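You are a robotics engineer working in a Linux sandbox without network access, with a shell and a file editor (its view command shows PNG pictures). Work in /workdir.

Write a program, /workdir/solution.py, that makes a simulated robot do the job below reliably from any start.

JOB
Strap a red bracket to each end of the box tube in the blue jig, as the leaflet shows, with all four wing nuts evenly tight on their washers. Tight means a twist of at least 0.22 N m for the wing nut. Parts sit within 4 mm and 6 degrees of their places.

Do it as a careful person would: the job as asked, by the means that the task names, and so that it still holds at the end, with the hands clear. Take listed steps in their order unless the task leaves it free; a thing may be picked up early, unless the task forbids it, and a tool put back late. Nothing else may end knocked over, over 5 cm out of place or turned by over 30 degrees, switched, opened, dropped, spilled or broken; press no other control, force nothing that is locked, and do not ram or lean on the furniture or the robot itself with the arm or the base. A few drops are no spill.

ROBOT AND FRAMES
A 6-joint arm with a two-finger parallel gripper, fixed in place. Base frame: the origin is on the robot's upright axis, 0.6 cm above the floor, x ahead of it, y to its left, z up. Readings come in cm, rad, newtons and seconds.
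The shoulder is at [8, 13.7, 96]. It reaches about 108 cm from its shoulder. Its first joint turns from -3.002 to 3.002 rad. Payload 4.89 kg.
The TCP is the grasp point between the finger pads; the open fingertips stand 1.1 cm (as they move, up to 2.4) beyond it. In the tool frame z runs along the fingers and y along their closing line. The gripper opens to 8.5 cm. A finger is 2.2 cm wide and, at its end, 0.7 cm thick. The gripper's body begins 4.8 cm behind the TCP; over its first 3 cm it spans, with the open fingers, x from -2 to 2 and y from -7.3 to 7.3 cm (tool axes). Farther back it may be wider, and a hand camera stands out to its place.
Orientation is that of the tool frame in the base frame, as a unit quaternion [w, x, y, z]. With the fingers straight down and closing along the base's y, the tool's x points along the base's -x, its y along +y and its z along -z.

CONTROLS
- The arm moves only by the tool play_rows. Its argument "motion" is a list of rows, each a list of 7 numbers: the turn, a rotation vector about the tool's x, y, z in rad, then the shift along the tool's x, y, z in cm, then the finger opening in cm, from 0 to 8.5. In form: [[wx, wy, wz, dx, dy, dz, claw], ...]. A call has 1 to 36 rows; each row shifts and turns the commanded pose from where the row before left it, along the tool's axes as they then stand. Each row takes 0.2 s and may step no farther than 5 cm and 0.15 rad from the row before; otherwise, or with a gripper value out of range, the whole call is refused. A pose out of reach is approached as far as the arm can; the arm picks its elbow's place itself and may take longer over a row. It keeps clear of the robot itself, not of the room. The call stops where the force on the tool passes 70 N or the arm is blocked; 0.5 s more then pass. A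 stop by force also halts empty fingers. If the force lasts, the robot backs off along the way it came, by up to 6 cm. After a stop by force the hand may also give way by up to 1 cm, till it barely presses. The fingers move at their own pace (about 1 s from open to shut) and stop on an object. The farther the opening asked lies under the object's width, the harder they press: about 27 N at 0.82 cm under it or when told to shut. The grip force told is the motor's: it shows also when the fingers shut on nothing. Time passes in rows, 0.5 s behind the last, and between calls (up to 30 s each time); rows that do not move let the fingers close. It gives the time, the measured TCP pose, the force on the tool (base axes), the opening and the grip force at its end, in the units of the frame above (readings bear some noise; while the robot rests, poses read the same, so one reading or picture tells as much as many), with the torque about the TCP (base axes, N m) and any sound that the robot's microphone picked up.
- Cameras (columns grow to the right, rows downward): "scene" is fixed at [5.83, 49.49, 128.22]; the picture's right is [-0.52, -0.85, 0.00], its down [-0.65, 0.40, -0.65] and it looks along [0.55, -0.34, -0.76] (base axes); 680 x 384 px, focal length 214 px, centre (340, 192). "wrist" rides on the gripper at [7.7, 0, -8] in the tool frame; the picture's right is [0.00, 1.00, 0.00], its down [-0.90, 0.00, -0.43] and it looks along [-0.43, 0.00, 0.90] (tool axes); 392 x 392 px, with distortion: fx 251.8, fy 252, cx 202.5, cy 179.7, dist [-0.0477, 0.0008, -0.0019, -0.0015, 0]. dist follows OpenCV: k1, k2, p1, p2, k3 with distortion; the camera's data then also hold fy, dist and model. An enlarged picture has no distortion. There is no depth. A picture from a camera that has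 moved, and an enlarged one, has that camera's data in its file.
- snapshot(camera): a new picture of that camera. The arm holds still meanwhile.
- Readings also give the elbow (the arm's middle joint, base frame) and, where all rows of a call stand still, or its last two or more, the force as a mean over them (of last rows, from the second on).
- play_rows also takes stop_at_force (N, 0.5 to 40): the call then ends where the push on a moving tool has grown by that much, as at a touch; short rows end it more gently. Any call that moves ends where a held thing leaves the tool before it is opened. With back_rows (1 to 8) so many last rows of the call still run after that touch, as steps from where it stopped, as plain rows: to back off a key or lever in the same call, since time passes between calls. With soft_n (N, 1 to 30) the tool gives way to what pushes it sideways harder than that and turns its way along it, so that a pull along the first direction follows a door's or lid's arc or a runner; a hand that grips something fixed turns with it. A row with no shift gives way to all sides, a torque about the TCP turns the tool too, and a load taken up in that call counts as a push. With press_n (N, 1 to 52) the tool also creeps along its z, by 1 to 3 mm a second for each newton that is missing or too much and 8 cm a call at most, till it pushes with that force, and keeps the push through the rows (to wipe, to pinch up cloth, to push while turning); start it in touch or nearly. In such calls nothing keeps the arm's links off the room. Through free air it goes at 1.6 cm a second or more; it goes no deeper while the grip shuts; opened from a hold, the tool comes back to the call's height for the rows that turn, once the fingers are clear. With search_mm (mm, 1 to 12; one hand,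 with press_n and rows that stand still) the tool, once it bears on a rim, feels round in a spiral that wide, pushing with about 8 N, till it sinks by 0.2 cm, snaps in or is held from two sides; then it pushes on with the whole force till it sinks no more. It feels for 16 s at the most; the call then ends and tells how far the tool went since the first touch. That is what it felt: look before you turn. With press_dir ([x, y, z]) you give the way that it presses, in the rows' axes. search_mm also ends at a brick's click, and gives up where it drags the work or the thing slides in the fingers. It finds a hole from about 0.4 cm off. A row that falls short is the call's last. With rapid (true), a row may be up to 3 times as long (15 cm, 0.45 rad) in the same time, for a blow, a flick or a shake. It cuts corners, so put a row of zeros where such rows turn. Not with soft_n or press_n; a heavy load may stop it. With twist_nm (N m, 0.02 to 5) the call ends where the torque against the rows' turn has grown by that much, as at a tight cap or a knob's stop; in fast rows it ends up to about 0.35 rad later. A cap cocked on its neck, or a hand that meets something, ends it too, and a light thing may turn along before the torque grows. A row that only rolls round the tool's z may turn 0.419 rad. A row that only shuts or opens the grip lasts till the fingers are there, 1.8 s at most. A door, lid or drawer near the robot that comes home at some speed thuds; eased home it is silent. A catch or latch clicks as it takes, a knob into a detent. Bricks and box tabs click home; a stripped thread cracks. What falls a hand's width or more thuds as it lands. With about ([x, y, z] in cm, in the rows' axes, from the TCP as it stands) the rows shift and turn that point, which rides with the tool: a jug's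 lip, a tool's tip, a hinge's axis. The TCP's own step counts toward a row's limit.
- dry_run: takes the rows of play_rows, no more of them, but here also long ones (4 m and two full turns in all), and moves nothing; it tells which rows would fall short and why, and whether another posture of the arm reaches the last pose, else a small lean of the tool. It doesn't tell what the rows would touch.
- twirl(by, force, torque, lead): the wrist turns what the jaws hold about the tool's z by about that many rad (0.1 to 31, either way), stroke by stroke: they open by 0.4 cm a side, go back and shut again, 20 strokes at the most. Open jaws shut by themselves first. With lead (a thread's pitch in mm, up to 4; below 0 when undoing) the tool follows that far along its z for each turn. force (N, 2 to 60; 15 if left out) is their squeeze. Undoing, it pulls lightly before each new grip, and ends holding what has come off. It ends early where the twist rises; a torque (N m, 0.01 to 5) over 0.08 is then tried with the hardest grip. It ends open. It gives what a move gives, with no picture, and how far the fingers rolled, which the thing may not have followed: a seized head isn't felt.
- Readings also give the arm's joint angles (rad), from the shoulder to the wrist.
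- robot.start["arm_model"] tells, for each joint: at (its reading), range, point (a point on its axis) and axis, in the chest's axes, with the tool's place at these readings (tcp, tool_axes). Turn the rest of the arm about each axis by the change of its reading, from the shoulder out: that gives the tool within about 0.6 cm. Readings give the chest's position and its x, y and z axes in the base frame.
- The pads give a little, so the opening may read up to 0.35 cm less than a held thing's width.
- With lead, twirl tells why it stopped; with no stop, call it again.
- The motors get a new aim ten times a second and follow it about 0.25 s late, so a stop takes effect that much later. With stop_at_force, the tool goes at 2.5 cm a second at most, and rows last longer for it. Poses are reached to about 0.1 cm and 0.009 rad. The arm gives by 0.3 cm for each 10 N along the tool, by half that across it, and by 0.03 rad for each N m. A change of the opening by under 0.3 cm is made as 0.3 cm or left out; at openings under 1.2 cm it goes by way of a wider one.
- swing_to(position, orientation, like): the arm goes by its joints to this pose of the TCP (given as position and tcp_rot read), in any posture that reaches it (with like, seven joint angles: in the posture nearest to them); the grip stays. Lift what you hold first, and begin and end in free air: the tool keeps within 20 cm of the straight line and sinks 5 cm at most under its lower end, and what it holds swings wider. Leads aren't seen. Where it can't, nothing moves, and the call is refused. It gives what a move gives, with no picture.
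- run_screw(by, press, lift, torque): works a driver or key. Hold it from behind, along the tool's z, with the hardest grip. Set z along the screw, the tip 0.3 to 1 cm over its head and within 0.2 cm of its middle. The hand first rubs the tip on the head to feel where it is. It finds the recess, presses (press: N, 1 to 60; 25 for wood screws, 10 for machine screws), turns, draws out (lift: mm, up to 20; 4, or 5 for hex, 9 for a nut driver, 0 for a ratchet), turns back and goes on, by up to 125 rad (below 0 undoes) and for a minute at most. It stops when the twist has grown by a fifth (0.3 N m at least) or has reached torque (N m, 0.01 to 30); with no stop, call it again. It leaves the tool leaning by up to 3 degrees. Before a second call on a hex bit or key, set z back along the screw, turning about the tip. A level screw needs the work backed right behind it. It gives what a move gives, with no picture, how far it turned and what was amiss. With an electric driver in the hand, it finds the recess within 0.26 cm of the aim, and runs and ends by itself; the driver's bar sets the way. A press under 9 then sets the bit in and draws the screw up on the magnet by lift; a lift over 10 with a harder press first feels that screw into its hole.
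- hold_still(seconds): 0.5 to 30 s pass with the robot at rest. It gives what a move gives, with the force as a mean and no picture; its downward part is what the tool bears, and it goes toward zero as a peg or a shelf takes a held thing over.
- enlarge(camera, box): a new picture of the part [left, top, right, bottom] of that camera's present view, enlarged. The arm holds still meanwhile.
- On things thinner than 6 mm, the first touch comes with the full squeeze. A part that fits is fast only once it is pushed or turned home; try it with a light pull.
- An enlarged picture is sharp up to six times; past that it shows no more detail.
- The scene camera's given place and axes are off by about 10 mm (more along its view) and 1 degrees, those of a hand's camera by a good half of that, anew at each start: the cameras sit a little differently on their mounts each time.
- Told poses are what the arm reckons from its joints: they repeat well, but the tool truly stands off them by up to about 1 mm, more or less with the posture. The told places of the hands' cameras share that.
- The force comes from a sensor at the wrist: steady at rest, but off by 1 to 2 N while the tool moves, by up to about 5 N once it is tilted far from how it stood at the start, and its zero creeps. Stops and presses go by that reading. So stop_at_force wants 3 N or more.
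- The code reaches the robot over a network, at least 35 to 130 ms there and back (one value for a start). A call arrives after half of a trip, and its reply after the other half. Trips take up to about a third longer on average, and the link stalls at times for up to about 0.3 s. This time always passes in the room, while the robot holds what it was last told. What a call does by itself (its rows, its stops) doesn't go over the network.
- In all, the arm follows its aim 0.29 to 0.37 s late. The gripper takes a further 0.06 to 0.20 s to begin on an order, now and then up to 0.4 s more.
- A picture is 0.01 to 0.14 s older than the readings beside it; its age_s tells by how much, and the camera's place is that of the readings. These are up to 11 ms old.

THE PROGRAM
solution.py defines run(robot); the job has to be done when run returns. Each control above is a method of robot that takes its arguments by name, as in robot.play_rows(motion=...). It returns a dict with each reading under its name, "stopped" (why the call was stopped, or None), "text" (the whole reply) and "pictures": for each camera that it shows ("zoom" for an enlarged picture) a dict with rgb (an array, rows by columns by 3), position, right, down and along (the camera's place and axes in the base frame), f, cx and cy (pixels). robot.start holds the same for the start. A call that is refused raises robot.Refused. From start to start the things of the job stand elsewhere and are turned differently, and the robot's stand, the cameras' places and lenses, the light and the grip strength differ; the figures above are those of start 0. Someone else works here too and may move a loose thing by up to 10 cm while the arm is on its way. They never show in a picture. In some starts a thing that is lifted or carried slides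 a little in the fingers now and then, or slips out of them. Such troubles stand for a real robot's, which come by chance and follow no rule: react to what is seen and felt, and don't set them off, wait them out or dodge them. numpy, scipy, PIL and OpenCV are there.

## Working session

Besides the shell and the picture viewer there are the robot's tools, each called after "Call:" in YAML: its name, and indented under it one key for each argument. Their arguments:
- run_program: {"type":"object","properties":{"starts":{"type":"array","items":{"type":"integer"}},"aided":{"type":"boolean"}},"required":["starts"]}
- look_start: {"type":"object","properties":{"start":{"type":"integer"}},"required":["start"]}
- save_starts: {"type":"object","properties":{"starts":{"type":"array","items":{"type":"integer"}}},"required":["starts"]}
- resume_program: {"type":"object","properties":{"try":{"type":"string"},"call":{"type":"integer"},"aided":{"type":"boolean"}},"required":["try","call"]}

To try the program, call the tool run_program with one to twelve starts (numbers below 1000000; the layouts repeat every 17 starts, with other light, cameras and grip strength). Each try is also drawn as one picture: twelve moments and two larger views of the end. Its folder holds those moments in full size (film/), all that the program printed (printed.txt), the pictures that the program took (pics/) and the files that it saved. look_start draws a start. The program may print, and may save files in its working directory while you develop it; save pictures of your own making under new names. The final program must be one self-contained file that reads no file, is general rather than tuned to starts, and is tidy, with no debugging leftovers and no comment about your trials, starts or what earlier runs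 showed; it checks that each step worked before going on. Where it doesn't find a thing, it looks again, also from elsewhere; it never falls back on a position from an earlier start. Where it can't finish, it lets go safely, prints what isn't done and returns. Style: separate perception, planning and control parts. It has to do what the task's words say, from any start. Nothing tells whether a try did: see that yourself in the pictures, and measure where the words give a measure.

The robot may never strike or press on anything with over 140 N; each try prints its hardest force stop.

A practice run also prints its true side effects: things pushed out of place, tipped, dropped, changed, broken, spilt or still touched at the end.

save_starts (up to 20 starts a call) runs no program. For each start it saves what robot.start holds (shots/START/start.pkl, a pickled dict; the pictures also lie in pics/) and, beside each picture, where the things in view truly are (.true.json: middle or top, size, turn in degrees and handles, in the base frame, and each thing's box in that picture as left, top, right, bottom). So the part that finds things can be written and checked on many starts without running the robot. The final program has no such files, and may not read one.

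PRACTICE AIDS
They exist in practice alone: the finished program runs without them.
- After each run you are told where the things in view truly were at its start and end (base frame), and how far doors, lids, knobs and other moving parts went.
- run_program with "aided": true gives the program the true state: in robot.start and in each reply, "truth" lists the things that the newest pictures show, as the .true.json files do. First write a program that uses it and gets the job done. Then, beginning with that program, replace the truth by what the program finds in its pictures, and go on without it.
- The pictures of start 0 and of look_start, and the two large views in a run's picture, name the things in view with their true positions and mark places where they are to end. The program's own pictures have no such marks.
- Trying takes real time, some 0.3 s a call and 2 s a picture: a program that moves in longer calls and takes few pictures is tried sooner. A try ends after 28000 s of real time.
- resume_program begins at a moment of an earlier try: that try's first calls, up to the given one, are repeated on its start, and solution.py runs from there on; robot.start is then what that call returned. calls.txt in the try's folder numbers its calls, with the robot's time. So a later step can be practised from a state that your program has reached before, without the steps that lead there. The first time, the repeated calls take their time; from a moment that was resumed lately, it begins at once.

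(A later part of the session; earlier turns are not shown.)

```bash
cd /workdir && cat src/d_fit.py src/e1_detect.py src/e2_jig.py src/f_kin.py src/g1_route.py
```

```text
# ======================================================================
# Perception: pictures, and fitting the shapes to their edges
# ======================================================================

class Picture:
    """An undistorted picture with its camera's pose. hand holds the boxes of the fingers that block its view."""

    COLOUR = np.array([[1 / 3, 1 / 3, 1 / 3], [2, -2, 0], [0.7, 0.7, -1.4]], np.float32)

    def __init__(self, shot, correction=np.eye(4)):
        self.rgb = np.asarray(shot["rgb"], np.uint8)
        self.told = pose(frame_zx(shot["along"], shot["right"]), shot["position"])
        self.f, self.centre = shot["f"], np.array([shot["cx"], shot["cy"]]) - 0.5
        self.size = np.array(self.rgb.shape[1::-1])
        self.camera = self.told @ correction
        self.tool, self.hand = None, Boxes.around([])
        self._slopes = {}

    @property
    def eye(self):
        return self.camera[:3, 3]

    def project(self, points):
        local = (points - self.eye) @ self.camera[:3, :3]
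        return local[..., :2] / np.maximum(local[..., 2:], 0.1) * self.f + self.centre

    def rays(self, uv):
        flat = (np.asarray(uv, float) - self.centre) / self.f
        return np.concatenate([flat, np.ones_like(flat[..., :1])], -1) @ self.camera[:3, :3].T

    def on_level(self, uv, z):
        way = self.rays(uv)
        return self.eye + way * (z - self.eye[2]) / np.minimum(way[..., 2:], -1e-3)

    def holds(self, uv, border=3):
        return ((uv > border) & (uv < self.size - 1 - border)).all(-1)

    def pixels_per_cm(self, point):
        return self.f / max(1.0, (point - self.eye) @ self.camera[:3, 2])

    def covered(self, boxes):
        """A mask of the pixels that these boxes cover."""
        mask = np.zeros(self.rgb.shape[:2], np.uint8)
        for middle, axes, half in zip(boxes.middle, boxes.axes, boxes.half):
            corners = middle + block(*zip(-half, half)) @ axes.T
            if ((corners - self.eye) @ self.camera[:3, 2]).max() > 1:
                outline = cv2.convexHull(np.clip(self.project(corners), -2e4, 2e4).astype(np.int32))
                cv2.fillConvexPoly(mask, outline, 1)
        return mask > 0

    def slopes(self, blur):
        """The structure tensor (xx, xy, yy) of the colour's slope, relative to the local brightness."""
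        blur = 0.8 * 1.5 ** max(0, round(math.log(blur / 0.8, 1.5)))
        if blur not in self._slopes:
            image = cv2.GaussianBlur(self.rgb.astype(np.float32) @ self.COLOUR.T, (0, 0), blur)
            image[..., 1:] /= image[..., :1] + 25
            gain = np.full_like(image, (blur + 0.5) / 8)
            gain[..., 0] /= cv2.blur(image[..., 0], (int(6 * blur) * 2 + 1,) * 2) + 20
            gx, gy = (cv2.Sobel(image, cv2.CV_32F, *d) * gain for d in ((1, 0), (0, 1)))
            self._slopes[blur] = np.stack([(gx * gx).sum(2), (gx * gy).sum(2), (gy * gy).sum(2)], -1)
        return self._slopes[blur]

    def edges(self, shape, T, screens=None):
        """The shape's edge points that show here: indices, weights, pixels and outward normals in the picture."""
        index, weight = shape.edges_seen(apply(inv(T), self.eye))
        points = apply(T, shape.points[index])
        uv = self.project(points)
        along = unit(self.project(points + 0.01 * shape.tangents[index] @ T[:3, :3].T) - uv)
        normal = along[:, ::-1] * (1, -1)
        outward = self.project(points + 0.01 * (shape.side1 + shape.side2)[index] @ T[:3, :3].T) - uv
        normal[(normal * outward).sum(1) < 0] *= -1
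        keep = self.holds(uv)
        for boxes in (self.hand, screens):
            if boxes is not None and keep.any():
                reach = np.linalg.norm(points[keep] - self.eye, axis=1)
                keep[keep] = boxes.entry(self.eye, points[keep]) > 1 - 0.15 / reach
        return index[keep], weight[keep], uv[keep], normal[keep]


def sample(image, uv):
    """An image's values at an array of pixels."""
    flat = np.reshape(uv, (-1, 2)).astype(np.float32)
    grid = np.concatenate([flat, np.zeros((1024 - len(flat) % 1024, 2), np.float32)]).reshape(-1, 1024, 2)
    values = cv2.remap(image, grid, None, cv2.INTER_LINEAR, borderMode=cv2.BORDER_REPLICATE)
    return values.reshape(-1, *image.shape[2:])[:len(flat)].reshape(*np.shape(uv)[:-1], *image.shape[2:])


FAINT_EDGE = 0.04


def find_edges(picture, uv, normal, reach, outline=False):
    """Along each normal, the offset (pixels) of the likeliest edge within reach, and how distinct it is.

    On an outline the outermost edge is preferred, since shiny things have streaks inside.
    """
    steps = np.linspace(-1.3, 1.3, 27) * reach
    tensor = sample(picture.slopes(reach / 6), uv[:, None] + steps[:, None] * normal[:, None])
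    nx, ny = normal[:, :1], normal[:, 1:]
    across = np.maximum(tensor[..., 0] * nx * nx + 2 * tensor[..., 1] * nx * ny + tensor[..., 2] * ny * ny, 0)
    aligned = (across / (tensor[..., 0] + tensor[..., 2] + 1e-9))[:, 1:-1] ** 2
    slope = np.sqrt(across)
    before, here, after = slope[:, :-2], slope[:, 1:-1], slope[:, 2:]
    distinct = aligned * here ** 2 / (here ** 2 + FAINT_EDGE ** 2) * ((here >= before) & (here > after))
    beyond = np.maximum.accumulate(np.pad(distinct, ((0, 0), (0, 1)))[:, :0:-1], axis=1)[:, ::-1]
    merit = distinct * here ** 0.2 * (1 - 0.6 * np.reshape(outline, (-1, 1)) * beyond ** 2)
    best = np.argmax(merit * np.exp(-(steps[1:-1] / reach) ** 2), axis=1)
    pick = np.arange(len(uv)), best
    fine = 0.5 * (after[pick] - before[pick]) / np.maximum(2 * here[pick] - before[pick] - after[pick], 1e-9)
    return steps[1:-1][best] + np.clip(fine, -0.5, 0.5) * (steps[1] - steps[0]), distinct[pick]


def edge_gradient(picture, points, normal):
    """Pixels along each normal for a centimetre that its point moves along each base axis."""
    local = (points - picture.eye) @ picture.camera[:3, :3]
    slope = np.column_stack([normal, -(normal * local[:, :2]).sum(1) / local[:, 2]])
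    return slope * (picture.f / local[:, 2:]) @ picture.camera[:3, :3].T


FREE = (1, 1, 1, 3, 3, 3)
LEVEL = (1e-4, 1e-4, 1, 3, 3, 3)
FLAT = (1e-4, 1e-4, 1, 3, 3, 1e-3)


NEAR = (0.3, 0.25, 0.2, 0.12, 0.08, 0.06)


def fit(shape, T, pictures, reach=NEAR, slack=FREE, screens=None, about=None):
    """Draws a pose onto the edges in some pictures. Gives the pose and the share of its edges that are there.

    reach lists how far (cm) edges are sought, round by round. slack tells how far the pose may
    turn about and shift along the base's axes, or those of the frame named about.
    Each picture may slide a little, as the arm's poses are not exact.
    """
    size = 6 + 2 * len(pictures)
    state = np.zeros(size)
    stiffness = np.concatenate([slack, np.full(size - 6, 0.03 if len(pictures) > 1 else 1e-4)]) ** -2.0
    axes, pivot = (np.eye(3), shape.middle) if about is None else (about[:3, :3], apply(inv(T), about[:3, 3]))
    score = 0.0
    for radius in reach:
        middle = apply(T, pivot)
        rows, misses, weights, distincts = [], [], [], []
        for k, picture in enumerate(pictures):
            index, weight, uv, normal = picture.edges(shape, T, screens)
            scale = picture.pixels_per_cm(middle)
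            pixels = max(2.0, radius * scale)
            outline = shape.is_outline(apply(inv(T), picture.eye), index)
            miss, distinct = find_edges(picture, uv + scale * state[6 + 2 * k:8 + 2 * k], normal, pixels, outline)
            points = apply(T, shape.points[index])
            slope = edge_gradient(picture, points, normal)
            row = np.zeros((len(index), size))
            row[:, :3], row[:, 3:6] = np.cross(points - middle, slope) @ axes, slope @ axes
            row[:, 6 + 2 * k:8 + 2 * k] = scale * normal
            rows.append(row / pixels)
            misses.append(miss / pixels)
            weights.append(weight)
            distincts.append(distinct)
        J, miss, weight, distinct = map(np.concatenate, (rows, misses, weights, distincts))
        if weight.sum() < 6:
            return T, 0.0
        step = np.zeros(size)
        for width in (1.0, 0.6, 0.4, 0.3):
            w = 2 * weight * distinct / (1 + ((miss - J @ step) / width) ** 2) ** 2
            step = np.linalg.solve(J.T @ (J * w[:, None]) + np.diag(stiffness), J.T @ (w * miss) - stiffness * state)
        state += step
        T = shifted(turned(T, axes @ step[:3], middle), axes @ step[3:6])
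        score = float(weight @ (distinct * np.exp(-((miss - J @ step) / 0.7) ** 2)) / weight.sum())
    return T, score


def edge_field(picture, spots, cell, drawn, screens):
    """A picture's edge directions (doubled angles) on a level grid, less those of known things; and where it sees.

    spots is a grid twice as fine as the result.
    """
    uv = picture.project(spots)
    tensor = picture.slopes(0.4 * cell * picture.pixels_per_cm(spots.mean((0, 1))))
    open_view = 1 - picture.covered(Boxes.join([picture.hand, screens])).astype(np.float32)
    seen = sample(open_view, uv) * picture.holds(uv)
    for shape, T in drawn:
        _, _, marks, normals = picture.edges(shape, T)
        half = 0.6 * shape.step * min(picture.pixels_per_cm(T[:3, 3]), picture.f / 12) * normals[:, ::-1] * (1, -1)
        cv2.polylines(open_view, np.stack([marks - half, marks + half], 1).round().astype(np.int32), False, 0.2, 3)
    power = tensor[..., 0] + tensor[..., 2]
    distinct = sample(open_view * power / (power + FAINT_EDGE ** 2), uv) * seen
    xx, xy, yy = np.moveaxis(sample(tensor, uv), -1, 0)
    along_y, along_x = np.gradient(uv, axis=(0, 1))
    du, dv = np.moveaxis(along_x + 1j * along_y, -1, 0)
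    doubled = xx * du * du + 2 * xy * du * dv + yy * dv * dv
    doubled *= distinct / (xx * abs(du) ** 2 + 2 * xy * (du * dv.conj()).real + yy * abs(dv) ** 2 + 1e-12)
    field = cv2.GaussianBlur(np.stack([doubled.real, doubled.imag, seen], -1).astype(np.float32), (0, 0), 0.8)
    field = cv2.resize(field, None, fx=0.5, fy=0.5, interpolation=cv2.INTER_AREA)
    return field[..., :2].copy(), field[..., 2].copy()


def outline_template(shape, T, eye, z, cell, half):
    """How the shape's edges fall on such a grid around its middle, seen from the eye: directions and weights."""
    index, weight = shape.edges_seen(apply(inv(T), eye))
    points = apply(T, shape.points[index])
    ends = np.stack([points, points + 0.01 * shape.tangents[index] @ T[:3, :3].T]) - eye
    flat = (eye + ends * (z - eye[2]) / ends[..., 2:])[..., :2]
    tx, ty = unit(flat[1] - flat[0]).T
    col, row = np.clip(np.round((flat[0] - apply(T, shape.middle)[:2]) / cell).astype(int) + half, 0, 2 * half).T
    template = np.zeros((2 * half + 1, 2 * half + 1, 3), np.float32)
    marks = np.column_stack([ty * ty - tx * tx, -2 * tx * ty, np.ones_like(tx)])
    np.add.at(template, (row, col), marks * weight[:, None] / max(weight.sum(), 1))
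    return template[..., :2].copy(), template[..., 2].copy()


def sweep(pictures, kind, rotations, centre, radius, drawn=(), screens=Boxes.around([]), most=4):
    """Tries a kind of thing in these rotations all over a level square; gives the best (score, pose) pairs."""
    shape, cell, floor = kind.shape, kind.cell, centre[2]
    poses = [shape.resting(R, centre, floor) for R in rotations]
    z = float(np.mean([apply(T, shape.middle)[2] for T in poses]))
    half, wide = int(1.3 * shape.radius / cell), math.ceil(radius / cell)
    ticks = (np.arange(4 * (half + wide) + 2) - 0.5) * cell / 2 - (half + wide) * cell
    X, Y = np.meshgrid(centre[0] + ticks, centre[1] + ticks)
    match, seen = np.zeros((2, len(poses), 2 * wide + 1, 2 * wide + 1), np.float32)
    for picture in pictures:
        field, view = edge_field(picture, np.stack([X, Y, np.full_like(X, z)], -1), cell, drawn, screens)
        for k, T in enumerate(poses):
            directions, weights = outline_template(shape, T, picture.eye, z, cell, half)
            match[k] += cv2.matchTemplate(field, directions, cv2.TM_CCORR)
            seen[k] += cv2.matchTemplate(view, weights, cv2.TM_CCORR)
    scores = match / (np.maximum(seen, 0.7) + 0.2)
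    found = []
    for _ in range(most):
        k, row, col = np.unravel_index(scores.argmax(), scores.shape)
        found.append((float(scores[k, row, col]), shifted(poses[k], np.array([col - wide, row - wide, 0]) * cell)))
        alike = [max(np.sum(T[:3, :3] * (poses[k] @ twin)[:3, :3]) for twin in kind.twins) > 2.85 for T in poses]
        scores[alike, max(0, row - 3):row + 4, max(0, col - 3):col + 4] = -1
    return found


def log_colour(rgb):
    return np.log(np.asarray(rgb, np.float32) + 12)


def upright_jig(T):
    """The jig's pose, level and with its y axis pointing away from the robot."""
    x = T[:3, 0] * np.sign(T[:2, 1] @ T[:2, 3])
    return pose(frame_zx(EZ, x), T[:3, 3])


def blue_patches(picture):
    """Poses in which the jig would fill one of the picture's blue patches; its size tells its distance."""
    colour = cv2.GaussianBlur(log_colour(picture.rgb), (0, 0), 1.2)
    blue = np.minimum(colour[..., 2] - colour[..., 0], 2 * (colour[..., 2] - colour[..., 1]))
    blue = (blue - np.median(blue)) * ~picture.covered(picture.hand)
    poses = []
    for level in (0.12, 0.2, 0.3, 0.42):
        mask = cv2.morphologyEx((blue > level).astype(np.uint8), cv2.MORPH_CLOSE, np.ones((3, 3)))
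        for contour in cv2.findContours(mask, cv2.RETR_EXTERNAL, cv2.CHAIN_APPROX_NONE)[0]:
            rays = picture.rays(contour[:, 0])
            if cv2.contourArea(contour) < 150 or rays[:, 2].max() > -0.2:
                continue
            middle, sides, degrees = cv2.minAreaRect((rays[:, :2] / -rays[:, 2:]).astype(np.float32))
            drop = 27.2 / max(sides)
            if 1.5 < max(sides) / min(sides) < 2.6 and 15 < drop < 100:
                turn = rad(degrees) + (sides[1] > sides[0]) * math.pi / 2
                poses.append(pose(rot(EZ * turn), picture.eye + drop * np.append(middle, -1)))
    return poses


def fit_jig(picture, guesses):
    """The best fit of the jig from rough guesses, with its score."""
    rough = [fit(JIG, T, [picture], (1.5, 1.0, 0.7, 0.5, 0.3, 0.2), LEVEL) for T in guesses]
    return max(rough, key=lambda found: found[1], default=(None, 0.0))


def calibrate(sightings, height=None):
    """From (picture, jig pose) pairs: how the hand's camera really sits against its told pose, and the jig's pose.

    height is that of the jig's plate, if it is known.
    """
    matches = []
    for picture, T in sightings:
        index, _, uv, normal = picture.edges(JIG, T)
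        miss, distinct = find_edges(picture, uv, normal, 2.0)
        good = (distinct > 0.4) & (np.abs(miss) < 1)
        matches.append((picture, JIG.points[index][good], (uv + normal * miss[:, None])[good], normal[good]))
    first = upright_jig(sightings[0][1])

    def unpack(x):
        return pose(rot(x[:3]), x[3:6]), first @ pose(rot(x[6:9]), x[9:])

    def misses(x):
        correction, jig = unpack(x)
        rows = [np.repeat([x[6] / 3e-3, x[7] / 3e-3, 0 if height is None else (jig[2, 3] - height) / 0.02], 100)]
        for picture, points, uv, normal in matches:
            local = apply(inv(picture.told @ correction) @ jig, points)
            rows.append(250 * ((local[:, :2] / local[:, 2:] + (picture.centre - uv) / picture.f) * normal).sum(1))
        return np.concatenate(rows)

    result = optimize.least_squares(misses, np.zeros(12), x_scale="jac", loss="soft_l1", f_scale=0.7)
    correction, jig = unpack(result.x)
    return correction, upright_jig(jig), float(np.sqrt(np.mean(result.fun ** 2)))


def recognise(kind, pictures, centre, radius, world, but=()):
    """The best (pose, score) for such a thing lying anyhow within radius of a point, in some close pictures."""
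    screens = world.obstacles(*but)[1:]
    ring = [centre + radius * heading(a) for a in np.arange(8) * math.pi / 4]
    guesses = []
    for floor in {world.floor(point) for point in (centre, *ring)}:
        guesses += sweep(pictures, kind, kind.lying(), np.append(centre[:2], floor), radius, world.drawn(*but), most=6)
    guesses = sorted(guesses, key=lambda guess: -guess[0])[:8]
    fits = [fit(kind.shape, T, pictures, (2 * kind.cell, *NEAR), FREE, screens) for _, T in guesses]
    DEV("recognise", kind.name, [(round(a, 2), round(b, 2)) for (a, _), (_, b) in zip(guesses, fits)])  # DEV
    return max(fits, key=lambda found: found[1])


# ======================================================================
# Planning: the arm's kinematics and the room it takes up
# ======================================================================

def fingertip(opening):
    """How far the fingertips stand beyond the TCP; they swing on an arc."""
    return math.sqrt(5.7 ** 2 - (opening / 2 - 0.55) ** 2) - 3.27


def finger_boxes(opening, sweep=None):
    """The two fingers in the tool frame; with sweep, all the room they take on the way to that opening."""
    other = opening if sweep is None else sweep
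    y0, y1, z = min(opening, other) / 2, max(opening, other) / 2, max(fingertip(opening), fingertip(other))
    return Boxes.around(mirrored(block((-1.1, 1.1), (y0, y1 + 0.75), (z - 3.8, z)), "y")
                        + mirrored(block((-0.9, 0.9), (y1 + 0.7, y1 + 1.25), (z - 3.8, z - 0.6)), "y"))


def knuckle_boxes(opening):
    y, z = opening / 2, fingertip(opening)
    return Boxes.around(mirrored(block((-1.5, 1.5), (y, y + 3.2), (z - 6.0, z - 3.8)), "y")
                        + mirrored(block((-2, 2), (0.6 * y, max(6.3, y + 3.1)), (-10.5, z - 5.6)), "y")
                        + [block((-2, 2), (-3, 3), (-10.5, -4.8))])


HAND_BODY = Boxes.join([
    Boxes.around([block((-3.8, 3.8), (-3.8, 3.8), (-19, -8.6)), block((-5.7, -3), (-1.5, 1.5), (-12.3, -7.7)),
                  block((3, 8), (-0.8, 0.8), (-12.5, -9))]),
    Boxes.around([block((-1.7, 1.7), (-2.2, 2.2), (-3.0, 0.5))]).at(pose(rot(EY * -0.443), (7.7, 0, -7.9)))])


def hand_boxes(opening, sweep=None):
    return Boxes.join([finger_boxes(opening, sweep), knuckle_boxes(opening).grown(0.15), HAND_BODY.grown(0.4)])


class Kinematics:
    """Closed-form kinematics of the six-joint arm in its elbow-up, wrist-out posture."""

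    JOINTS = [0, 1, 3, 4, 5, 6]

    def __init__(self, start):
        model = start["arm_model"]
        point = np.array(model["point"])[self.JOINTS]
        sideways = heading(model["at"][0] + math.pi / 2)
        self.base = point[0] + start["chest position"]
        self.limits = np.array(model["range"])[self.JOINTS] + (0.06, -0.06)
        self.limits[2, 0], self.limits[4] = 0.25, (0.3, 2.8)
        self.upper = norm(np.cross(point[2] - point[1], sideways))
        self.fore = norm(np.cross(point[3] - point[2], sideways))
        self.offset = (point[4] - point[0]) @ sideways
        along = np.array(model["tool_axes"])[:, 2]
        self.link = norm(np.cross(model["tcp"] - point[4], along))
        self.hand = (model["tcp"] - point[4]) @ along
        self.bodies = [Boxes.around(pieces).grown(0.8) for pieces in (
            [block((-4, 4), (-4.5, 5), (0, self.fore + 4))],
            [block((-4, 4), (-5, self.offset + 4), (-4, 4)),
             block((-5.8, self.link), (self.offset - 4, self.offset + 4), (-4, 4))],
            [block((-3.9, 3.9), (-3.9, 3.9), (-self.hand - 5.8, -19))])]

    def _frames(self, q):
        """Frames at the elbow, the wrist's first joint and the tool."""
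        turn = rot(EZ * q[0])
        elbow = pose(turn @ rot(EY * (q[1] + q[2])), self.base + turn @ rot(EY * q[1]) @ EZ * self.upper)
        wrist = pose(turn @ rot(EY * (q[1] + q[2] - q[3])), apply(elbow, EZ * self.fore))
        R = wrist[:3, :3] @ rot(EX * (math.pi / 2 - q[4])) @ np.diag([-1.0, 1, -1]) @ rot(EZ * q[5])
        return elbow, wrist, pose(R, apply(wrist, (self.link, self.offset, 0)) + R[:, 2] * self.hand)

    def forward(self, q):
        return self._frames(q)[2]

    def inverse(self, T, strict=True):
        """The joint angles for a tool pose, or None if it is out of reach (strict: or near a joint's limit)."""
        z = T[:3, 2]
        centre = T[:3, 3] - self.hand * z - self.base
        radius = math.hypot(centre[0], centre[1])
        if radius < 2 * self.offset:
            return None
        swing = azimuth(centre) - math.asin(self.offset / radius)
        out, sideways = heading(swing), heading(swing + math.pi / 2)
        pitch = math.atan2(-z @ out, -z[2])
        link = out * math.cos(pitch) - EZ * math.sin(pitch)
        r, h = (centre - self.link * link) @ out, centre[2] - self.link * link[2]
        cosine = (r * r + h * h - self.upper ** 2 - self.fore ** 2) / (2 * self.upper * self.fore)
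        if abs(cosine) > 1:
            return None
        elbow = math.acos(cosine)
        shoulder = math.atan2(r, h) - math.atan2(self.fore * math.sin(elbow), self.upper + self.fore * cosine)
        roll = math.atan2(link @ T[:3, 1], -link @ T[:3, 0])
        q = np.array([swing, shoulder, elbow, shoulder + elbow - pitch, angle_between(z, sideways), roll])
        return q if not strict or ((q > self.limits[:, 0]) & (q < self.limits[:, 1])).all() else None

    def boxes(self, q):
        """The forearm and the wrist."""
        return Boxes.join([body.at(T) for body, T in zip(self.bodies, self._frames(q))])


def eased(steps):
    """Shares of the way, row by row, for a move that is so many full steps long."""
    count = math.ceil(steps + 1.0) if steps > 0.3 else 1
    k = np.arange(count)
    speed = np.minimum(1, (np.minimum(k, k[::-1]) + 1) / 2)
    return np.cumsum(speed) / speed.sum()


class Space:
    """The free room for the arm, with its fingers at some opening and perhaps a load (boxes in the tool frame)."""

    def __init__(self, kinematics, obstacles, opening, load=None):
        self.kin, self.obstacles = kinematics, obstacles
        self.front = Boxes.join([hand_boxes(opening)] + ([] if load is None else [load]))

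    def clearance(self, T, most=2.0):
        """The least gap to the obstacles with the tool at T, or -inf if T is out of reach."""
        q = self.kin.inverse(T)
        if q is None:
            return -math.inf
        return Boxes.join([self.front.at(T), self.kin.boxes(q)]).clearance(self.obstacles, most)

    def leg(self, A, B, step):
        """Poses from A to B: straight for the TCP, while the wrist turns the way its joints allow."""
        qa, qb = self.kin.inverse(A, strict=False), self.kin.inverse(B, strict=False)
        if qa is None or qb is None:
            return None

        def along(s):
            return pose(self.kin.forward(qa + s * (qb - qa))[:3, :3], (1 - s) * A[:3, 3] + s * B[:3, 3])

        marks = [along(s)[:3, :3] for s in np.linspace(0, 1, 7)]
        turn = 6 * max(norm(rotvec(a.T @ b) * (1, 1, 0.5)) for a, b in itertools.pairwise(marks))
        return [along(s) for s in eased(max(gap(A, B)[0] / step, turn / (0.032 * step)))]

    def route(self, A, B, step=4.5):
        """Poses along a clear way from A to B, or None."""
        ends = [(T, max(-1.0, self.clearance(T)) - 0.1) for T in (A, B)]

        def clear(T):
            needed = min(1.5, *(room + 0.15 * gap(T, end)[0] for end, room in ends))
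            return self.clearance(T) >= needed or gap(T, A)[0] < 0.5

        def raised(T, level, inward):
            return shifted(T, EZ * max(0.0, level - T[2, 3]) - inward * unit((T[:3, 3] - self.kin.base) * (1, 1, 0)))

        top = max(A[2, 3], B[2, 3])
        ways = [[]] + [[raised(A, top + up, a), raised(B, top + up, b)] for up in (0, 4, 9, 16, 26)
                       for a, b in ((0, 0), (3, 3), (0, 12), (12, 0), (12, 12), (25, 25))]
        for way in ways:
            poses = []
            for a, b in itertools.pairwise([A, *way, B]):
                leg = self.leg(a, b, step) if max(gap(a, b)) > 1e-3 else []
                if leg is None or not all(map(clear, leg[::-1])):
                    break
                poses += leg
            else:
                if all(clear(blend(a, b, 0.5)) for a, b in itertools.pairwise([A, *poses])):
                    return poses or [B]
        return None

    def viewpoints(self, mount, target, distances, elevations, azimuths, start):
        """Clear tool poses that aim the camera at the target, those nearest to start first."""
        q0, found = self.kin.inverse(start, strict=False), []
        for rank, (distance, elevation) in enumerate(itertools.product(distances, elevations)):
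            for turn in azimuths:
                way = heading(turn) * math.cos(elevation) - EZ * math.sin(elevation)
                T = pose(frame_zx(way, np.cross(EZ, heading(turn))), target - distance * way) @ inv(mount)
                if self.clearance(T) > 1.5:
                    found.append((0.5 * rank + np.abs(self.kin.inverse(T) - q0) @ (1, 1, 1, 1, 1, 0.5), T))
        return [T for _, T in sorted(found, key=lambda entry: entry[0])]
```

```bash
cd /workdir && cat src/g2_grasp.py src/h_arm.py src/i1_scout.py src/i2_handle.py
```

```text
class Grasps:
    """All the ways to hold a kind of part: tool poses in the part's frame, and the room that the hand takes."""

    PLAY = 0.5      # the least by which the fingers open wider than the part

    def __init__(self, kind):
        rows = []
        for middle, line, width, places, cost, firm in kind.pinches:
            room, shut = hand_boxes(width + self.PLAY, width), hand_boxes(width + 0.3)
            first = np.cross(line, np.cross(line, EZ if abs(line[2]) < 0.9 else EY))
            for k, side, (x, depth) in itertools.product(range(36), (1, -1), places):
                z = rot(line * k * math.pi / 18) @ first
                R = frame_zx(z, np.cross(side * line, z))
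                G = pose(R, middle - R @ (x, 0, fingertip(width) - depth))
                if shut.at(G).clearance(kind.shape.boxes, 0.5) > 0:
                    rows.append((G, width, cost + 0.1 / depth + 0.1 / (1.1 - abs(x)), firm, room.at(G)))
        self.poses, self.width, self.cost, self.firm = (np.array(column) for column in list(zip(*rows))[:4])
        self.count = len(rows[0][4].middle)
        self.hands = Boxes.join([row[4] for row in rows])

    def boxes(self, index):
        return self.hands[(np.reshape(index, (-1, 1)) * self.count + np.arange(self.count)).ravel()]


class Hop:
    """One pick and place: the tool's pose in the part's frame, the part's width there, and where the part goes."""

    def __init__(self, grasp, width, target, last):
        self.grasp, self.width, self.target, self.last = grasp, width, target, last


class Planner:
    """Finds the grasps, and the halts for changing them, that bring a part to a goal."""

    HOP_COST = 2.0

    def __init__(self, kinematics, world):
        self.kin, self.world = kinematics, world
        self._grasps = {}

    def grasps(self, kind):
        if kind not in self._grasps:
            self._grasps[kind] = Grasps(kind)
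        return self._grasps[kind]

    def free_spots(self, thing, count, keep_clear=None):
        """The roomiest places for a thing on the front of the bench, some way apart."""
        world, radius = self.world, thing.shape.radius
        local = np.array(list(itertools.product(np.arange(-46, 28, 1.5), BENCH[0, 1] + radius + np.array([1.6, 4, 8]))))
        spots = apply(world.jig, np.column_stack([local, np.full(len(local), -PLATE)]))
        others = Boxes.join([world.obstacles(thing)[1:]] + ([] if keep_clear is None else [keep_clear]))
        room = others.distance(spots + 0.4 * EZ) - radius
        merit = np.minimum(room, 3.0) - 0.03 * np.abs(local[:, 0]) - 0.1 * (local[:, 1] - BENCH[0, 1])
        chosen = []
        for k in np.argsort(-merit):
            if room[k] > -0.25 * radius and len(chosen) < count and all(norm(spots[k] - s) > 9 for s in chosen):
                chosen.append(spots[k])
        return chosen

    def lay_outs(self, thing, rests, spots, headings=12):
        """(cost, pose) for the thing lying free at these spots."""
        others, first = self.world.obstacles(thing)[1:], azimuth(self.world.jig[:3, 0])
        poses = [(cost, thing.shape.resting(rot(EZ * (first + 2 * math.pi * k / headings)) @ R, spot, spot[2]))
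                 for spot in spots for R, cost in rests if cost is not None for k in range(headings)]
        return [(cost, T) for cost, T in poses if thing.shape.boxes.at(T).clearance(others) > 0.7]

    def _rough_costs(self, grasps, T):
        """The least that each grasp can cost with the part at T, going by the tool's tilt and its reach."""
        tools = T @ grasps.poses
        z, tcp = tools[:, :3, 2], tools[:, :3, 3]
        tilt = np.arccos(np.clip(-z[:, 2], -1, 1))
        tip = tcp[:, 2] + 2.1 * z[:, 2] - 1.1 * np.abs(tools[:, 2, 0]) - (grasps.width / 2 + 1) * np.abs(tools[:, 2, 1])
        wrist = np.linalg.norm(tcp - self.kin.hand * z - self.kin.base, axis=1)
        possible = (tilt < rad(78)) & (tip > self.world.bench) & (wrist < self.kin.upper + self.kin.fore + self.kin.link)
        return np.where(possible, 0.15 * tilt + 0.5 * tilt ** 2 + 0.3 * tilt ** 4, np.inf)

    def _true_costs(self, grasps, T, rough, obstacles):
        """The rough costs, with what nearness to obstacles and to the joints' limits adds to them."""
        costs, index, joints = np.full(len(rough), np.inf), [], []
        for k in np.nonzero(np.isfinite(rough))[0]:
            tool = T @ grasps.poses[k]
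            q = self.kin.inverse(tool)
            if q is not None and self.kin.inverse(shifted(tool, 8 * EZ)) is not None:
                index.append(k)
                joints.append(q)
        if not index:
            return costs
        hands, joints = grasps.boxes(index).at(T), np.array(joints)
        below = hands.gaps(obstacles[:1], 0.1).reshape(len(index), -1).min(1)
        beside = hands.gaps(obstacles[1:], 0.6).reshape(len(index), -1).min(1)
        spare = np.minimum(joints - self.kin.limits[:, 0], self.kin.limits[:, 1] - joints).min(1)
        for k, q, low, near, left in zip(index, joints, below, beside, spare):
            if min(low, near) > 0.01 and left > 0.04 and self.kin.boxes(q).clearance(obstacles, 0.6) > 0.3:
                costs[k] = rough[k] + 3 * (0.6 - near) ** 2 + 2 * max(0.0, 0.3 - left)
        return costs

    def next_hop(self, thing, goals, firm=True, shun=()):
        """The first hop of the cheapest way to one of the goals, given as (cost, pose); None if there is no way.

        Grasps near the tool poses in shun cost extra.
        """
        grasps, obstacles = self.grasps(thing.kind), self.world.obstacles(thing)
        halts = self.lay_outs(thing, thing.kind.rests, self.free_spots(thing, 3))
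        stations = [(np.inf, thing.pose), *goals, *halts]
        fees = np.array([fee for fee, _ in stations])
        is_goal = np.isin(np.arange(len(stations)), 1 + np.arange(len(goals)))
        costs = np.array([self._rough_costs(grasps, T) for _, T in stations], np.float32)
        if firm:
            costs[np.ix_(is_goal, ~grasps.firm)] = np.inf
        for tool in shun:
            costs[0] += 1.5 * (((thing.pose @ grasps.poses)[:, :3, :3] * tool[:3, :3]).sum((1, 2)) > 2.8)
        checked = set()
        while True:
            way = self._cheapest_way(costs, grasps.cost + self.HOP_COST, fees, is_goal)
            if way is None:
                return None
            fresh = [s for s in (0, way[-1][1], *(s for _, s in way)) if s not in checked]
            if not fresh:
                g, s = way[0]
                DEV("plan", thing.kind.name, len(checked), "checked;", [(round(math.degrees(math.acos(-(stations[a][1] @ grasps.poses[k])[2, 2] * .99999))), round(math.degrees(math.acos(-(stations[b][1] @ grasps.poses[k])[2, 2] * .99999))), float(grasps.width[k]), round(float(costs[a, k] + costs[b, k] + grasps.cost[k] + fees[b]), 1)) for a, (k, b) in zip([0] + [x for _, x in way], way)])  # DEV
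                return Hop(grasps.poses[g], float(grasps.width[g]), stations[s][1], bool(is_goal[s]))
            costs[fresh[0]] = self._true_costs(grasps, stations[fresh[0]][1], costs[fresh[0]], obstacles)
            checked.add(fresh[0])

    @staticmethod
    def _cheapest_way(costs, grasp_fees, fees, is_goal):
        """(grasp, station) pairs that lead from station 0 to a goal in three hops at most."""
        ahead, layers, best, hops = np.where(is_goal, fees, np.inf), [], np.inf, 0
        while len(layers) < 3 and best > (len(layers) + 1) * grasp_fees.min():
            arriving = costs + ahead[:, None].astype(np.float32)
            leaving = costs + (arriving.min(0) + grasp_fees).astype(np.float32)
            layers.append((leaving, arriving))
            if leaving[0].min() < best:
                best, hops = leaving[0].min(), len(layers)
            ahead = np.where(is_goal, np.inf, leaving.min(1) + fees)
        way, station = [], 0
        for leaving, arriving in layers[:hops][::-1]:
            grasp = int(leaving[station].argmin())
            station = int(arriving[:, grasp].argmin())
            way.append((grasp, station))
        return way or None


# ======================================================================
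# Control: the arm and the hand's camera
# ======================================================================

class Setback(Exception):
    """A step did not work out; it may be tried anew."""


class Arm:
    """Moves the tool to poses given in the base frame, and keeps the latest readings."""

    def __init__(self, robot):
        self.robot = robot
        self.kin = Kinematics(robot.start)
        self._take(robot.start)
        self.aim, self.claw = self.pose, self.opening

    def _take(self, reply):
        w, x, y, z = reply["tcp_rot"]
        self.pose = pose(Rotation.from_quat([x, y, z, w]).as_matrix(), reply["position"])
        self.force, self.torque = np.array(reply["wrist_force"], float), np.array(reply["torque"], float)
        self.opening, self.squeeze = reply["opening"], reply["finger_force"]
        self.stopped, self.text = reply["stopped"], reply["text"]
        self.reply = reply  # DEV

    def play(self, poses, **options):
        """Leads the tool through the poses, a row each. Gives why it stopped early, or None."""
        for first in range(0, len(poses), 36):
            part = [self.aim, *poses[first:first + 36]]
            steps = [inv(a) @ b for a, b in itertools.pairwise(part)]
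            rows = np.array([[*rotvec(D[:3, :3]), *D[:3, 3], np.clip(self.claw, 0, 8.5)] for D in steps])
            rapid = not options and np.linalg.norm(rows[:, :3], axis=1).max() > 0.148
            self._take(self.robot.play_rows(motion=rows.round(6).tolist(), **({"rapid": True} if rapid else options)))
            shift, turn = gap(part[-1], self.pose)
            strayed = self.stopped or "press_n" in options or shift > 0.3 or turn > 0.03
            self.aim = self.pose if strayed else blend(part[-1], self.pose, 0.3)
            if self.stopped:
                break
        return self.stopped

    def follow(self, poses):
        """Goes along a route that should be free."""
        if self.play(poses) or gap(self.pose, poses[-1])[0] > 1.5:
            raise Setback(f"a move was cut short ({self.stopped})")

    def line(self, T, step=2.5, **options):
        shift, turn = gap(self.aim, T)
        return self.play([blend(self.aim, T, s) for s in eased(max(shift / step, turn / 0.1))], **options)

    def settle(self, T):
        """Goes to a pose close by, and makes up for what the first move leaves."""
        self.line(T)
        for _ in range(2):
            shift, turn = gap(T, self.pose)
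            if shift > 0.07 or turn > 0.008:
                self.aim = self.pose
                self.line(T)

    def feel(self, T, force=4.0, slow=0.7):
        """Goes straight to T, the last of the way slowly, unless it touches something first. Tells if it did.

        A jolt can pass for a touch, so only a stop that comes twice at the same place counts.
        """
        start, last = self.aim, -1.0
        length = gap(start, T)[0]
        for _ in range(6):
            done = (self.aim - start)[:3, 3] @ unit((T - start)[:3, 3])
            if done < last + 0.06:
                break
            marks, last = [done], done
            while marks[-1] < length - 1e-6:
                brisk = len(marks) > (4 if done else 1) and marks[-1] + 0.4 < length - slow
                marks.append(min(length, marks[-1] + (0.4 if brisk else 0.12)))
            if len(marks) < 2 or not self.play([blend(start, T, m / length) for m in marks[1:]], stop_at_force=force):
                return False
        return True

    def grip(self, opening):
        self.claw = opening
        self.play([self.aim] * 2)

    def rest(self, seconds=0.5):
        self._take(self.robot.hold_still(seconds=seconds))


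class Eye:
    """The camera on the hand."""

    def __init__(self, arm):
        self.arm = arm
        shot = arm.robot.snapshot(camera="wrist")["pictures"]["wrist"]
        self.whole = Picture(shot)
        self.told_mount = inv(arm.pose) @ self.whole.told
        self.correction = np.eye(4)

    @property
    def mount(self):
        return self.told_mount @ self.correction

    def take(self, middle=None, half=185.0):
        """A picture of the square around a pixel of the whole view."""
        half = float(np.clip(half, 33, 185))
        u, v = np.clip(self.whole.size / 2 if middle is None else middle, half, self.whole.size - half).tolist()
        box = [int(u - half), int(v - half), int(u + half), int(v + half)]
        picture = Picture(self.arm.robot.enlarge(camera="wrist", box=box)["pictures"]["zoom"], self.correction)
        picture.tool = picture.told @ inv(self.told_mount)
        opening = self.arm.opening
        picture.hand = Boxes.join([finger_boxes(opening).grown(0.08), knuckle_boxes(opening).grown(0.1)]).at(picture.tool)
        DEV_picture(picture, self)  # DEV
        return picture

    def frame(self, points, border=1.0):
        """A picture that just holds these points with a border (cm) around them."""
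        self.whole.camera = self.arm.pose @ self.mount
        uv = np.clip(self.whole.project(points), 0, self.whole.size)
        half = np.ptp(uv, axis=0).max() / 2 + border * self.whole.pixels_per_cm(points.mean(0))
        return self.take((uv.min(0) + uv.max(0)) / 2, half)


class Pilot:
    """Takes the hand, and the thing it holds, about the workplace without touching anything."""

    def __init__(self, arm, world):
        self.arm, self.world = arm, world
        self.held, self.hold = None, None

    def space(self):
        load = None if self.held is None else self.held.shape.boxes.at(self.hold)
        return Space(self.arm.kin, self.world.obstacles(self.held), self.arm.opening, load)

    def travel(self, T):
        route = self.space().route(self.arm.aim, T, 4.5 if self.held is None else 3.0)
        if route is not None:
            self.arm.follow(route + route[-1:])
        return route is not None


class Scout:
    """Carries the camera to where it is needed, and keeps what is known of the workplace up to date."""

    def __init__(self, pilot, eye):
        self.pilot, self.eye, self.arm, self.world = pilot, eye, pilot.arm, pilot.world

    def view(self, target, distances, elevations, azimuths, suits=lambda eye: True):
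        """Aims the camera at a point; angles are in degrees, azimuths against the jig's y. Tells if it could."""
        ahead = azimuth(self.world.jig[:3, 1])
        poses = self.pilot.space().viewpoints(self.eye.mount, target, distances, np.radians(elevations),
                                              ahead + np.radians(azimuths), self.arm.aim)
        return any(suits((T @ self.eye.mount)[:3, 3]) and self.pilot.travel(T) for T in poses)

    def close_ups(self, thing, count=3, border=1.0):
        """Pictures of a thing from well separated sides that leave it in open view."""
        middle, pictures = thing.middle, []
        points = apply(thing.pose, thing.shape.points[::7])
        screens, distance = self.world.obstacles(thing)[1:], 14 + 1.5 * thing.shape.radius
        if self.arm.opening < 8:
            self.arm.grip(8.5)

        def suits(eye, apart, shown):
            return (all(angle_between(eye - middle, p.eye - middle) > rad(apart) for p in pictures)
                    and np.mean(screens.entry(eye, points) > 0.99) >= shown)

        for apart, shown in ((42, 0.9), (35, 0.7), (35, 0.4), (25, 0.0)):
            while len(pictures) < count and self.view(
                    middle, (distance, distance + 7), (62, 45) if pictures else (70, 55), range(-180, 180, 30),
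                    lambda eye: suits(eye, apart, shown)):
                pictures.append(self.eye.frame(points, border))
        return pictures

    def gauge(self):
        """Finds out exactly where the jig is, and how the camera sits on the hand, by looking and by a touch."""
        world, pictures = self.world, []
        for elevation, turn in ((65, 0), (38, 0), (38, 80), (65, 130), (95, 90), (95, 0), (95, -90), (65, -130), (38, -80)):
            if self.view(world.jig[:3, 3], (23, 27, 32), (elevation, 0.7 * elevation + 20), [turn]):
                pictures.append(self.eye.take())
        self._calibrate(pictures, None)
        over = world.jig @ pose(frame_zx(-EZ, -EY), (0, 0, fingertip(0)))
        spots = [over @ pose(None, (x, y, 0)) for x in (0, -4, 4) for y in (0, -2, 2)]
        others = Boxes.join([thing.boxes for thing in world.things])
        spot = max(spots, key=lambda T: min(6.0, others.distance(T[:3, 3])[0]))
        self.arm.grip(0)
        if self.pilot.travel(shifted(spot, 3 * EZ)) and self.arm.feel(shifted(spot, -0.8 * EZ), slow=1.6):
            height = self.arm.pose[2, 3] - fingertip(0)
            self.arm.line(shifted(spot, 6 * EZ))
            DEV("touch", height - world.jig[2, 3])  # DEV
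            self._calibrate(pictures, height)

    def _calibrate(self, pictures, height):
        for reach in ((1.6, 1.2, 0.8, 0.5), (0.8, 0.5), ()) if height is None else [()]:
            fits = [(p, *fit(JIG, self.world.jig, [p], (*reach, 0.3, 0.2, 0.1))) for p in pictures]
            least = 0.7 * max(score for _, _, score in fits)
            self.eye.correction, self.world.jig, miss = calibrate([(p, T) for p, T, s in fits if s > least], height)
            DEV("calibrate", [round(s, 2) for _, _, s in fits], self.eye.correction[:3, 3], self.world.jig[:3, 3], miss)  # DEV
            for picture in pictures:
                picture.camera = picture.told @ self.eye.correction

    def examine(self, thing, count=3):
        """Finds a thing's exact pose near where it is thought to be; gives the pictures and the fit's score."""
        pictures = self.close_ups(thing, count, 1.5)
        screens = self.world.obstacles(thing)[1:]
        T, score = fit(thing.shape, thing.pose, pictures, (2 * thing.kind.cell, *NEAR), FREE, screens)
        DEV("examine", thing.kind.name, score)  # DEV
        if thing.kind is NUT or score < 0.5:
            T, score = max((T, score), recognise(thing.kind, pictures, thing.middle, 1.5, self.world, [thing]), key=lambda f: f[1])
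        DEV_fit("examine", thing, T, score, pictures, self.world)  # DEV
        thing.pose = T
        return pictures, score


class Handler:
    """Picks things up and puts them down."""

    def __init__(self, scout):
        self.scout, self.pilot, self.eye = scout, scout.pilot, scout.eye
        self.arm, self.world = scout.arm, scout.world

    def _opening_for(self, tool, width, thing):
        """How far the fingers may open around a thing without meeting anything else."""
        others = self.world.obstacles(thing)[1:]
        least = min(0.2, finger_boxes(width + Grasps.PLAY).at(tool).clearance(others) - 0.01)
        return next(min(8.5, width + play) for play in (1.8, 1.4, 1.0, 0.75, Grasps.PLAY)
                    if finger_boxes(width + play).at(tool).clearance(others) > least)

    def _standoff(self, tool, opening, length=5.0):
        """A pose from which the open hand can go straight to the tool pose."""
        space = Space(self.arm.kin, self.world.obstacles(), opening)
        least = min(0.2, space.clearance(tool) - 0.03)
        up = unit(EZ - tool[:3, 1] * tool[2, 1])
        for share in (0.0, 0.3, 0.6):
            way = unit(share * up - (1 - share) * tool[:3, 2])
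            if all(space.clearance(shifted(tool, d * way)) > least for d in np.arange(0.5, length + 0.1, 0.5)):
                return shifted(tool, length * way)
        return shifted(tool, length * up)

    def pick(self, thing, hop, pictures):
        arm = self.arm
        tool = thing.pose @ hop.grasp
        opening = self._opening_for(tool, hop.width, thing)
        if not self.pilot.travel(self._standoff(tool, opening)):
            raise Setback(f"no clear way to the {thing.kind.name}")
        picture = self.eye.frame(apply(thing.pose, thing.shape.corners))
        T, score = fit(thing.shape, thing.pose, [picture], NEAR, FLAT, self.world.obstacles(thing)[1:])
        DEV_fit("last look", thing, T, score, [picture], self.world)  # DEV
        arm.grip(opening)
        floor = self.world.floor(apply(tool, EZ * 2))
        height = finger_boxes(opening).at(tool).lowest() - floor
        if finger_boxes(hop.width).at(tool).lowest() - floor < 0.2:
            touched = arm.feel(shifted(tool, 0.3 * EZ), slow=0.1) or arm.feel(shifted(tool, -(height + 0.4) * EZ), 3.0, 1.0)
            short = arm.pose[2, 3] - tool[2, 3] + height
            DEV("touch floor", touched, short, "height", height)  # DEV
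            if short > 0.25:
                raise Setback(f"the fingers met something on their way round the {thing.kind.name}")
            tool = shifted(tool, short * EZ * touched)
            arm.line(tool)
        elif arm.feel(tool):
            raise Setback(f"the fingers met something on their way round the {thing.kind.name}")
        arm.grip(0)
        DEV("gripped", arm.opening, "of", hop.width, arm.squeeze, "F", arm.force, "off", (inv(tool) @ arm.pose)[:3, 3])  # DEV
        off = (inv(tool) @ arm.pose)[:3, 3] * (1, 0, 1)
        self.pilot.held, self.pilot.hold = thing, shifted(inv(hop.grasp), -off)
        arm.line(shifted(arm.aim, 4 * EZ), 1.5)
        DEV("lifted", arm.opening, arm.squeeze, "F", arm.force)  # DEV
        self.check_hold()

    def check_hold(self):
        """Looks how the held thing sits in the fingers."""
        thing, arm = self.pilot.held, self.arm
        picture = self.eye.frame(apply(arm.pose @ self.pilot.hold, thing.shape.corners), 0.7)
        pinch = picture.tool @ pose(None, EZ * (fingertip(arm.opening) - 0.4))
        thing.pose = picture.tool @ self.pilot.hold
        T, score = fit(thing.shape, thing.pose, [picture], NEAR, (0.03, 0.1, 0.03, 0.15, 0.03, 0.1), about=pinch)
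        DEV_fit("in hand", thing, T, score, [picture], self.world, pinch)  # DEV
        thing.pose, self.pilot.hold = T, inv(picture.tool) @ T

    def bring(self, target, height):
        """Carries the held thing to that height over a target pose."""
        tool = shifted(target, height * EZ) @ inv(self.pilot.hold)
        if not any(self.pilot.travel(shifted(tool, above * EZ)) for above in (0, 2, 4)):
            raise Setback(f"no clear way for the {self.pilot.held.kind.name}")
        if gap(self.arm.aim, tool)[0] > 1:
            self.arm.line(tool, 1.0)
        self.check_hold()
        self.arm.settle(shifted(target, height * EZ) @ inv(self.pilot.hold))

    def lower(self, target, force=4.0, beyond=0.3, slow=1.0):
        """Lowers the held thing until it bears on something; gives its height over the target then."""
        self.arm.feel(shifted(target, -beyond * EZ) @ inv(self.pilot.hold), force, slow)
        return self.height_over(target)

    def height_over(self, target):
        height = (self.arm.pose @ self.pilot.hold)[2, 3] - target[2, 3]
        DEV("height", height, "lateral", ((self.arm.pose @ self.pilot.hold)[:3, 3] - target[:3, 3]) @ self.world.jig[:3, :2], "F", self.arm.force, self.arm.torque, self.arm.opening)  # DEV
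        return height

    def release(self):
        """Lets go and draws the hand back."""
        thing, arm = self.pilot.held, self.arm
        thing.pose, self.pilot.held = arm.pose @ self.pilot.hold, None
        arm.grip(self._opening_for(arm.pose, arm.opening + 0.1, thing))
        arm.line(self._standoff(arm.pose, arm.opening), 1.5)
```

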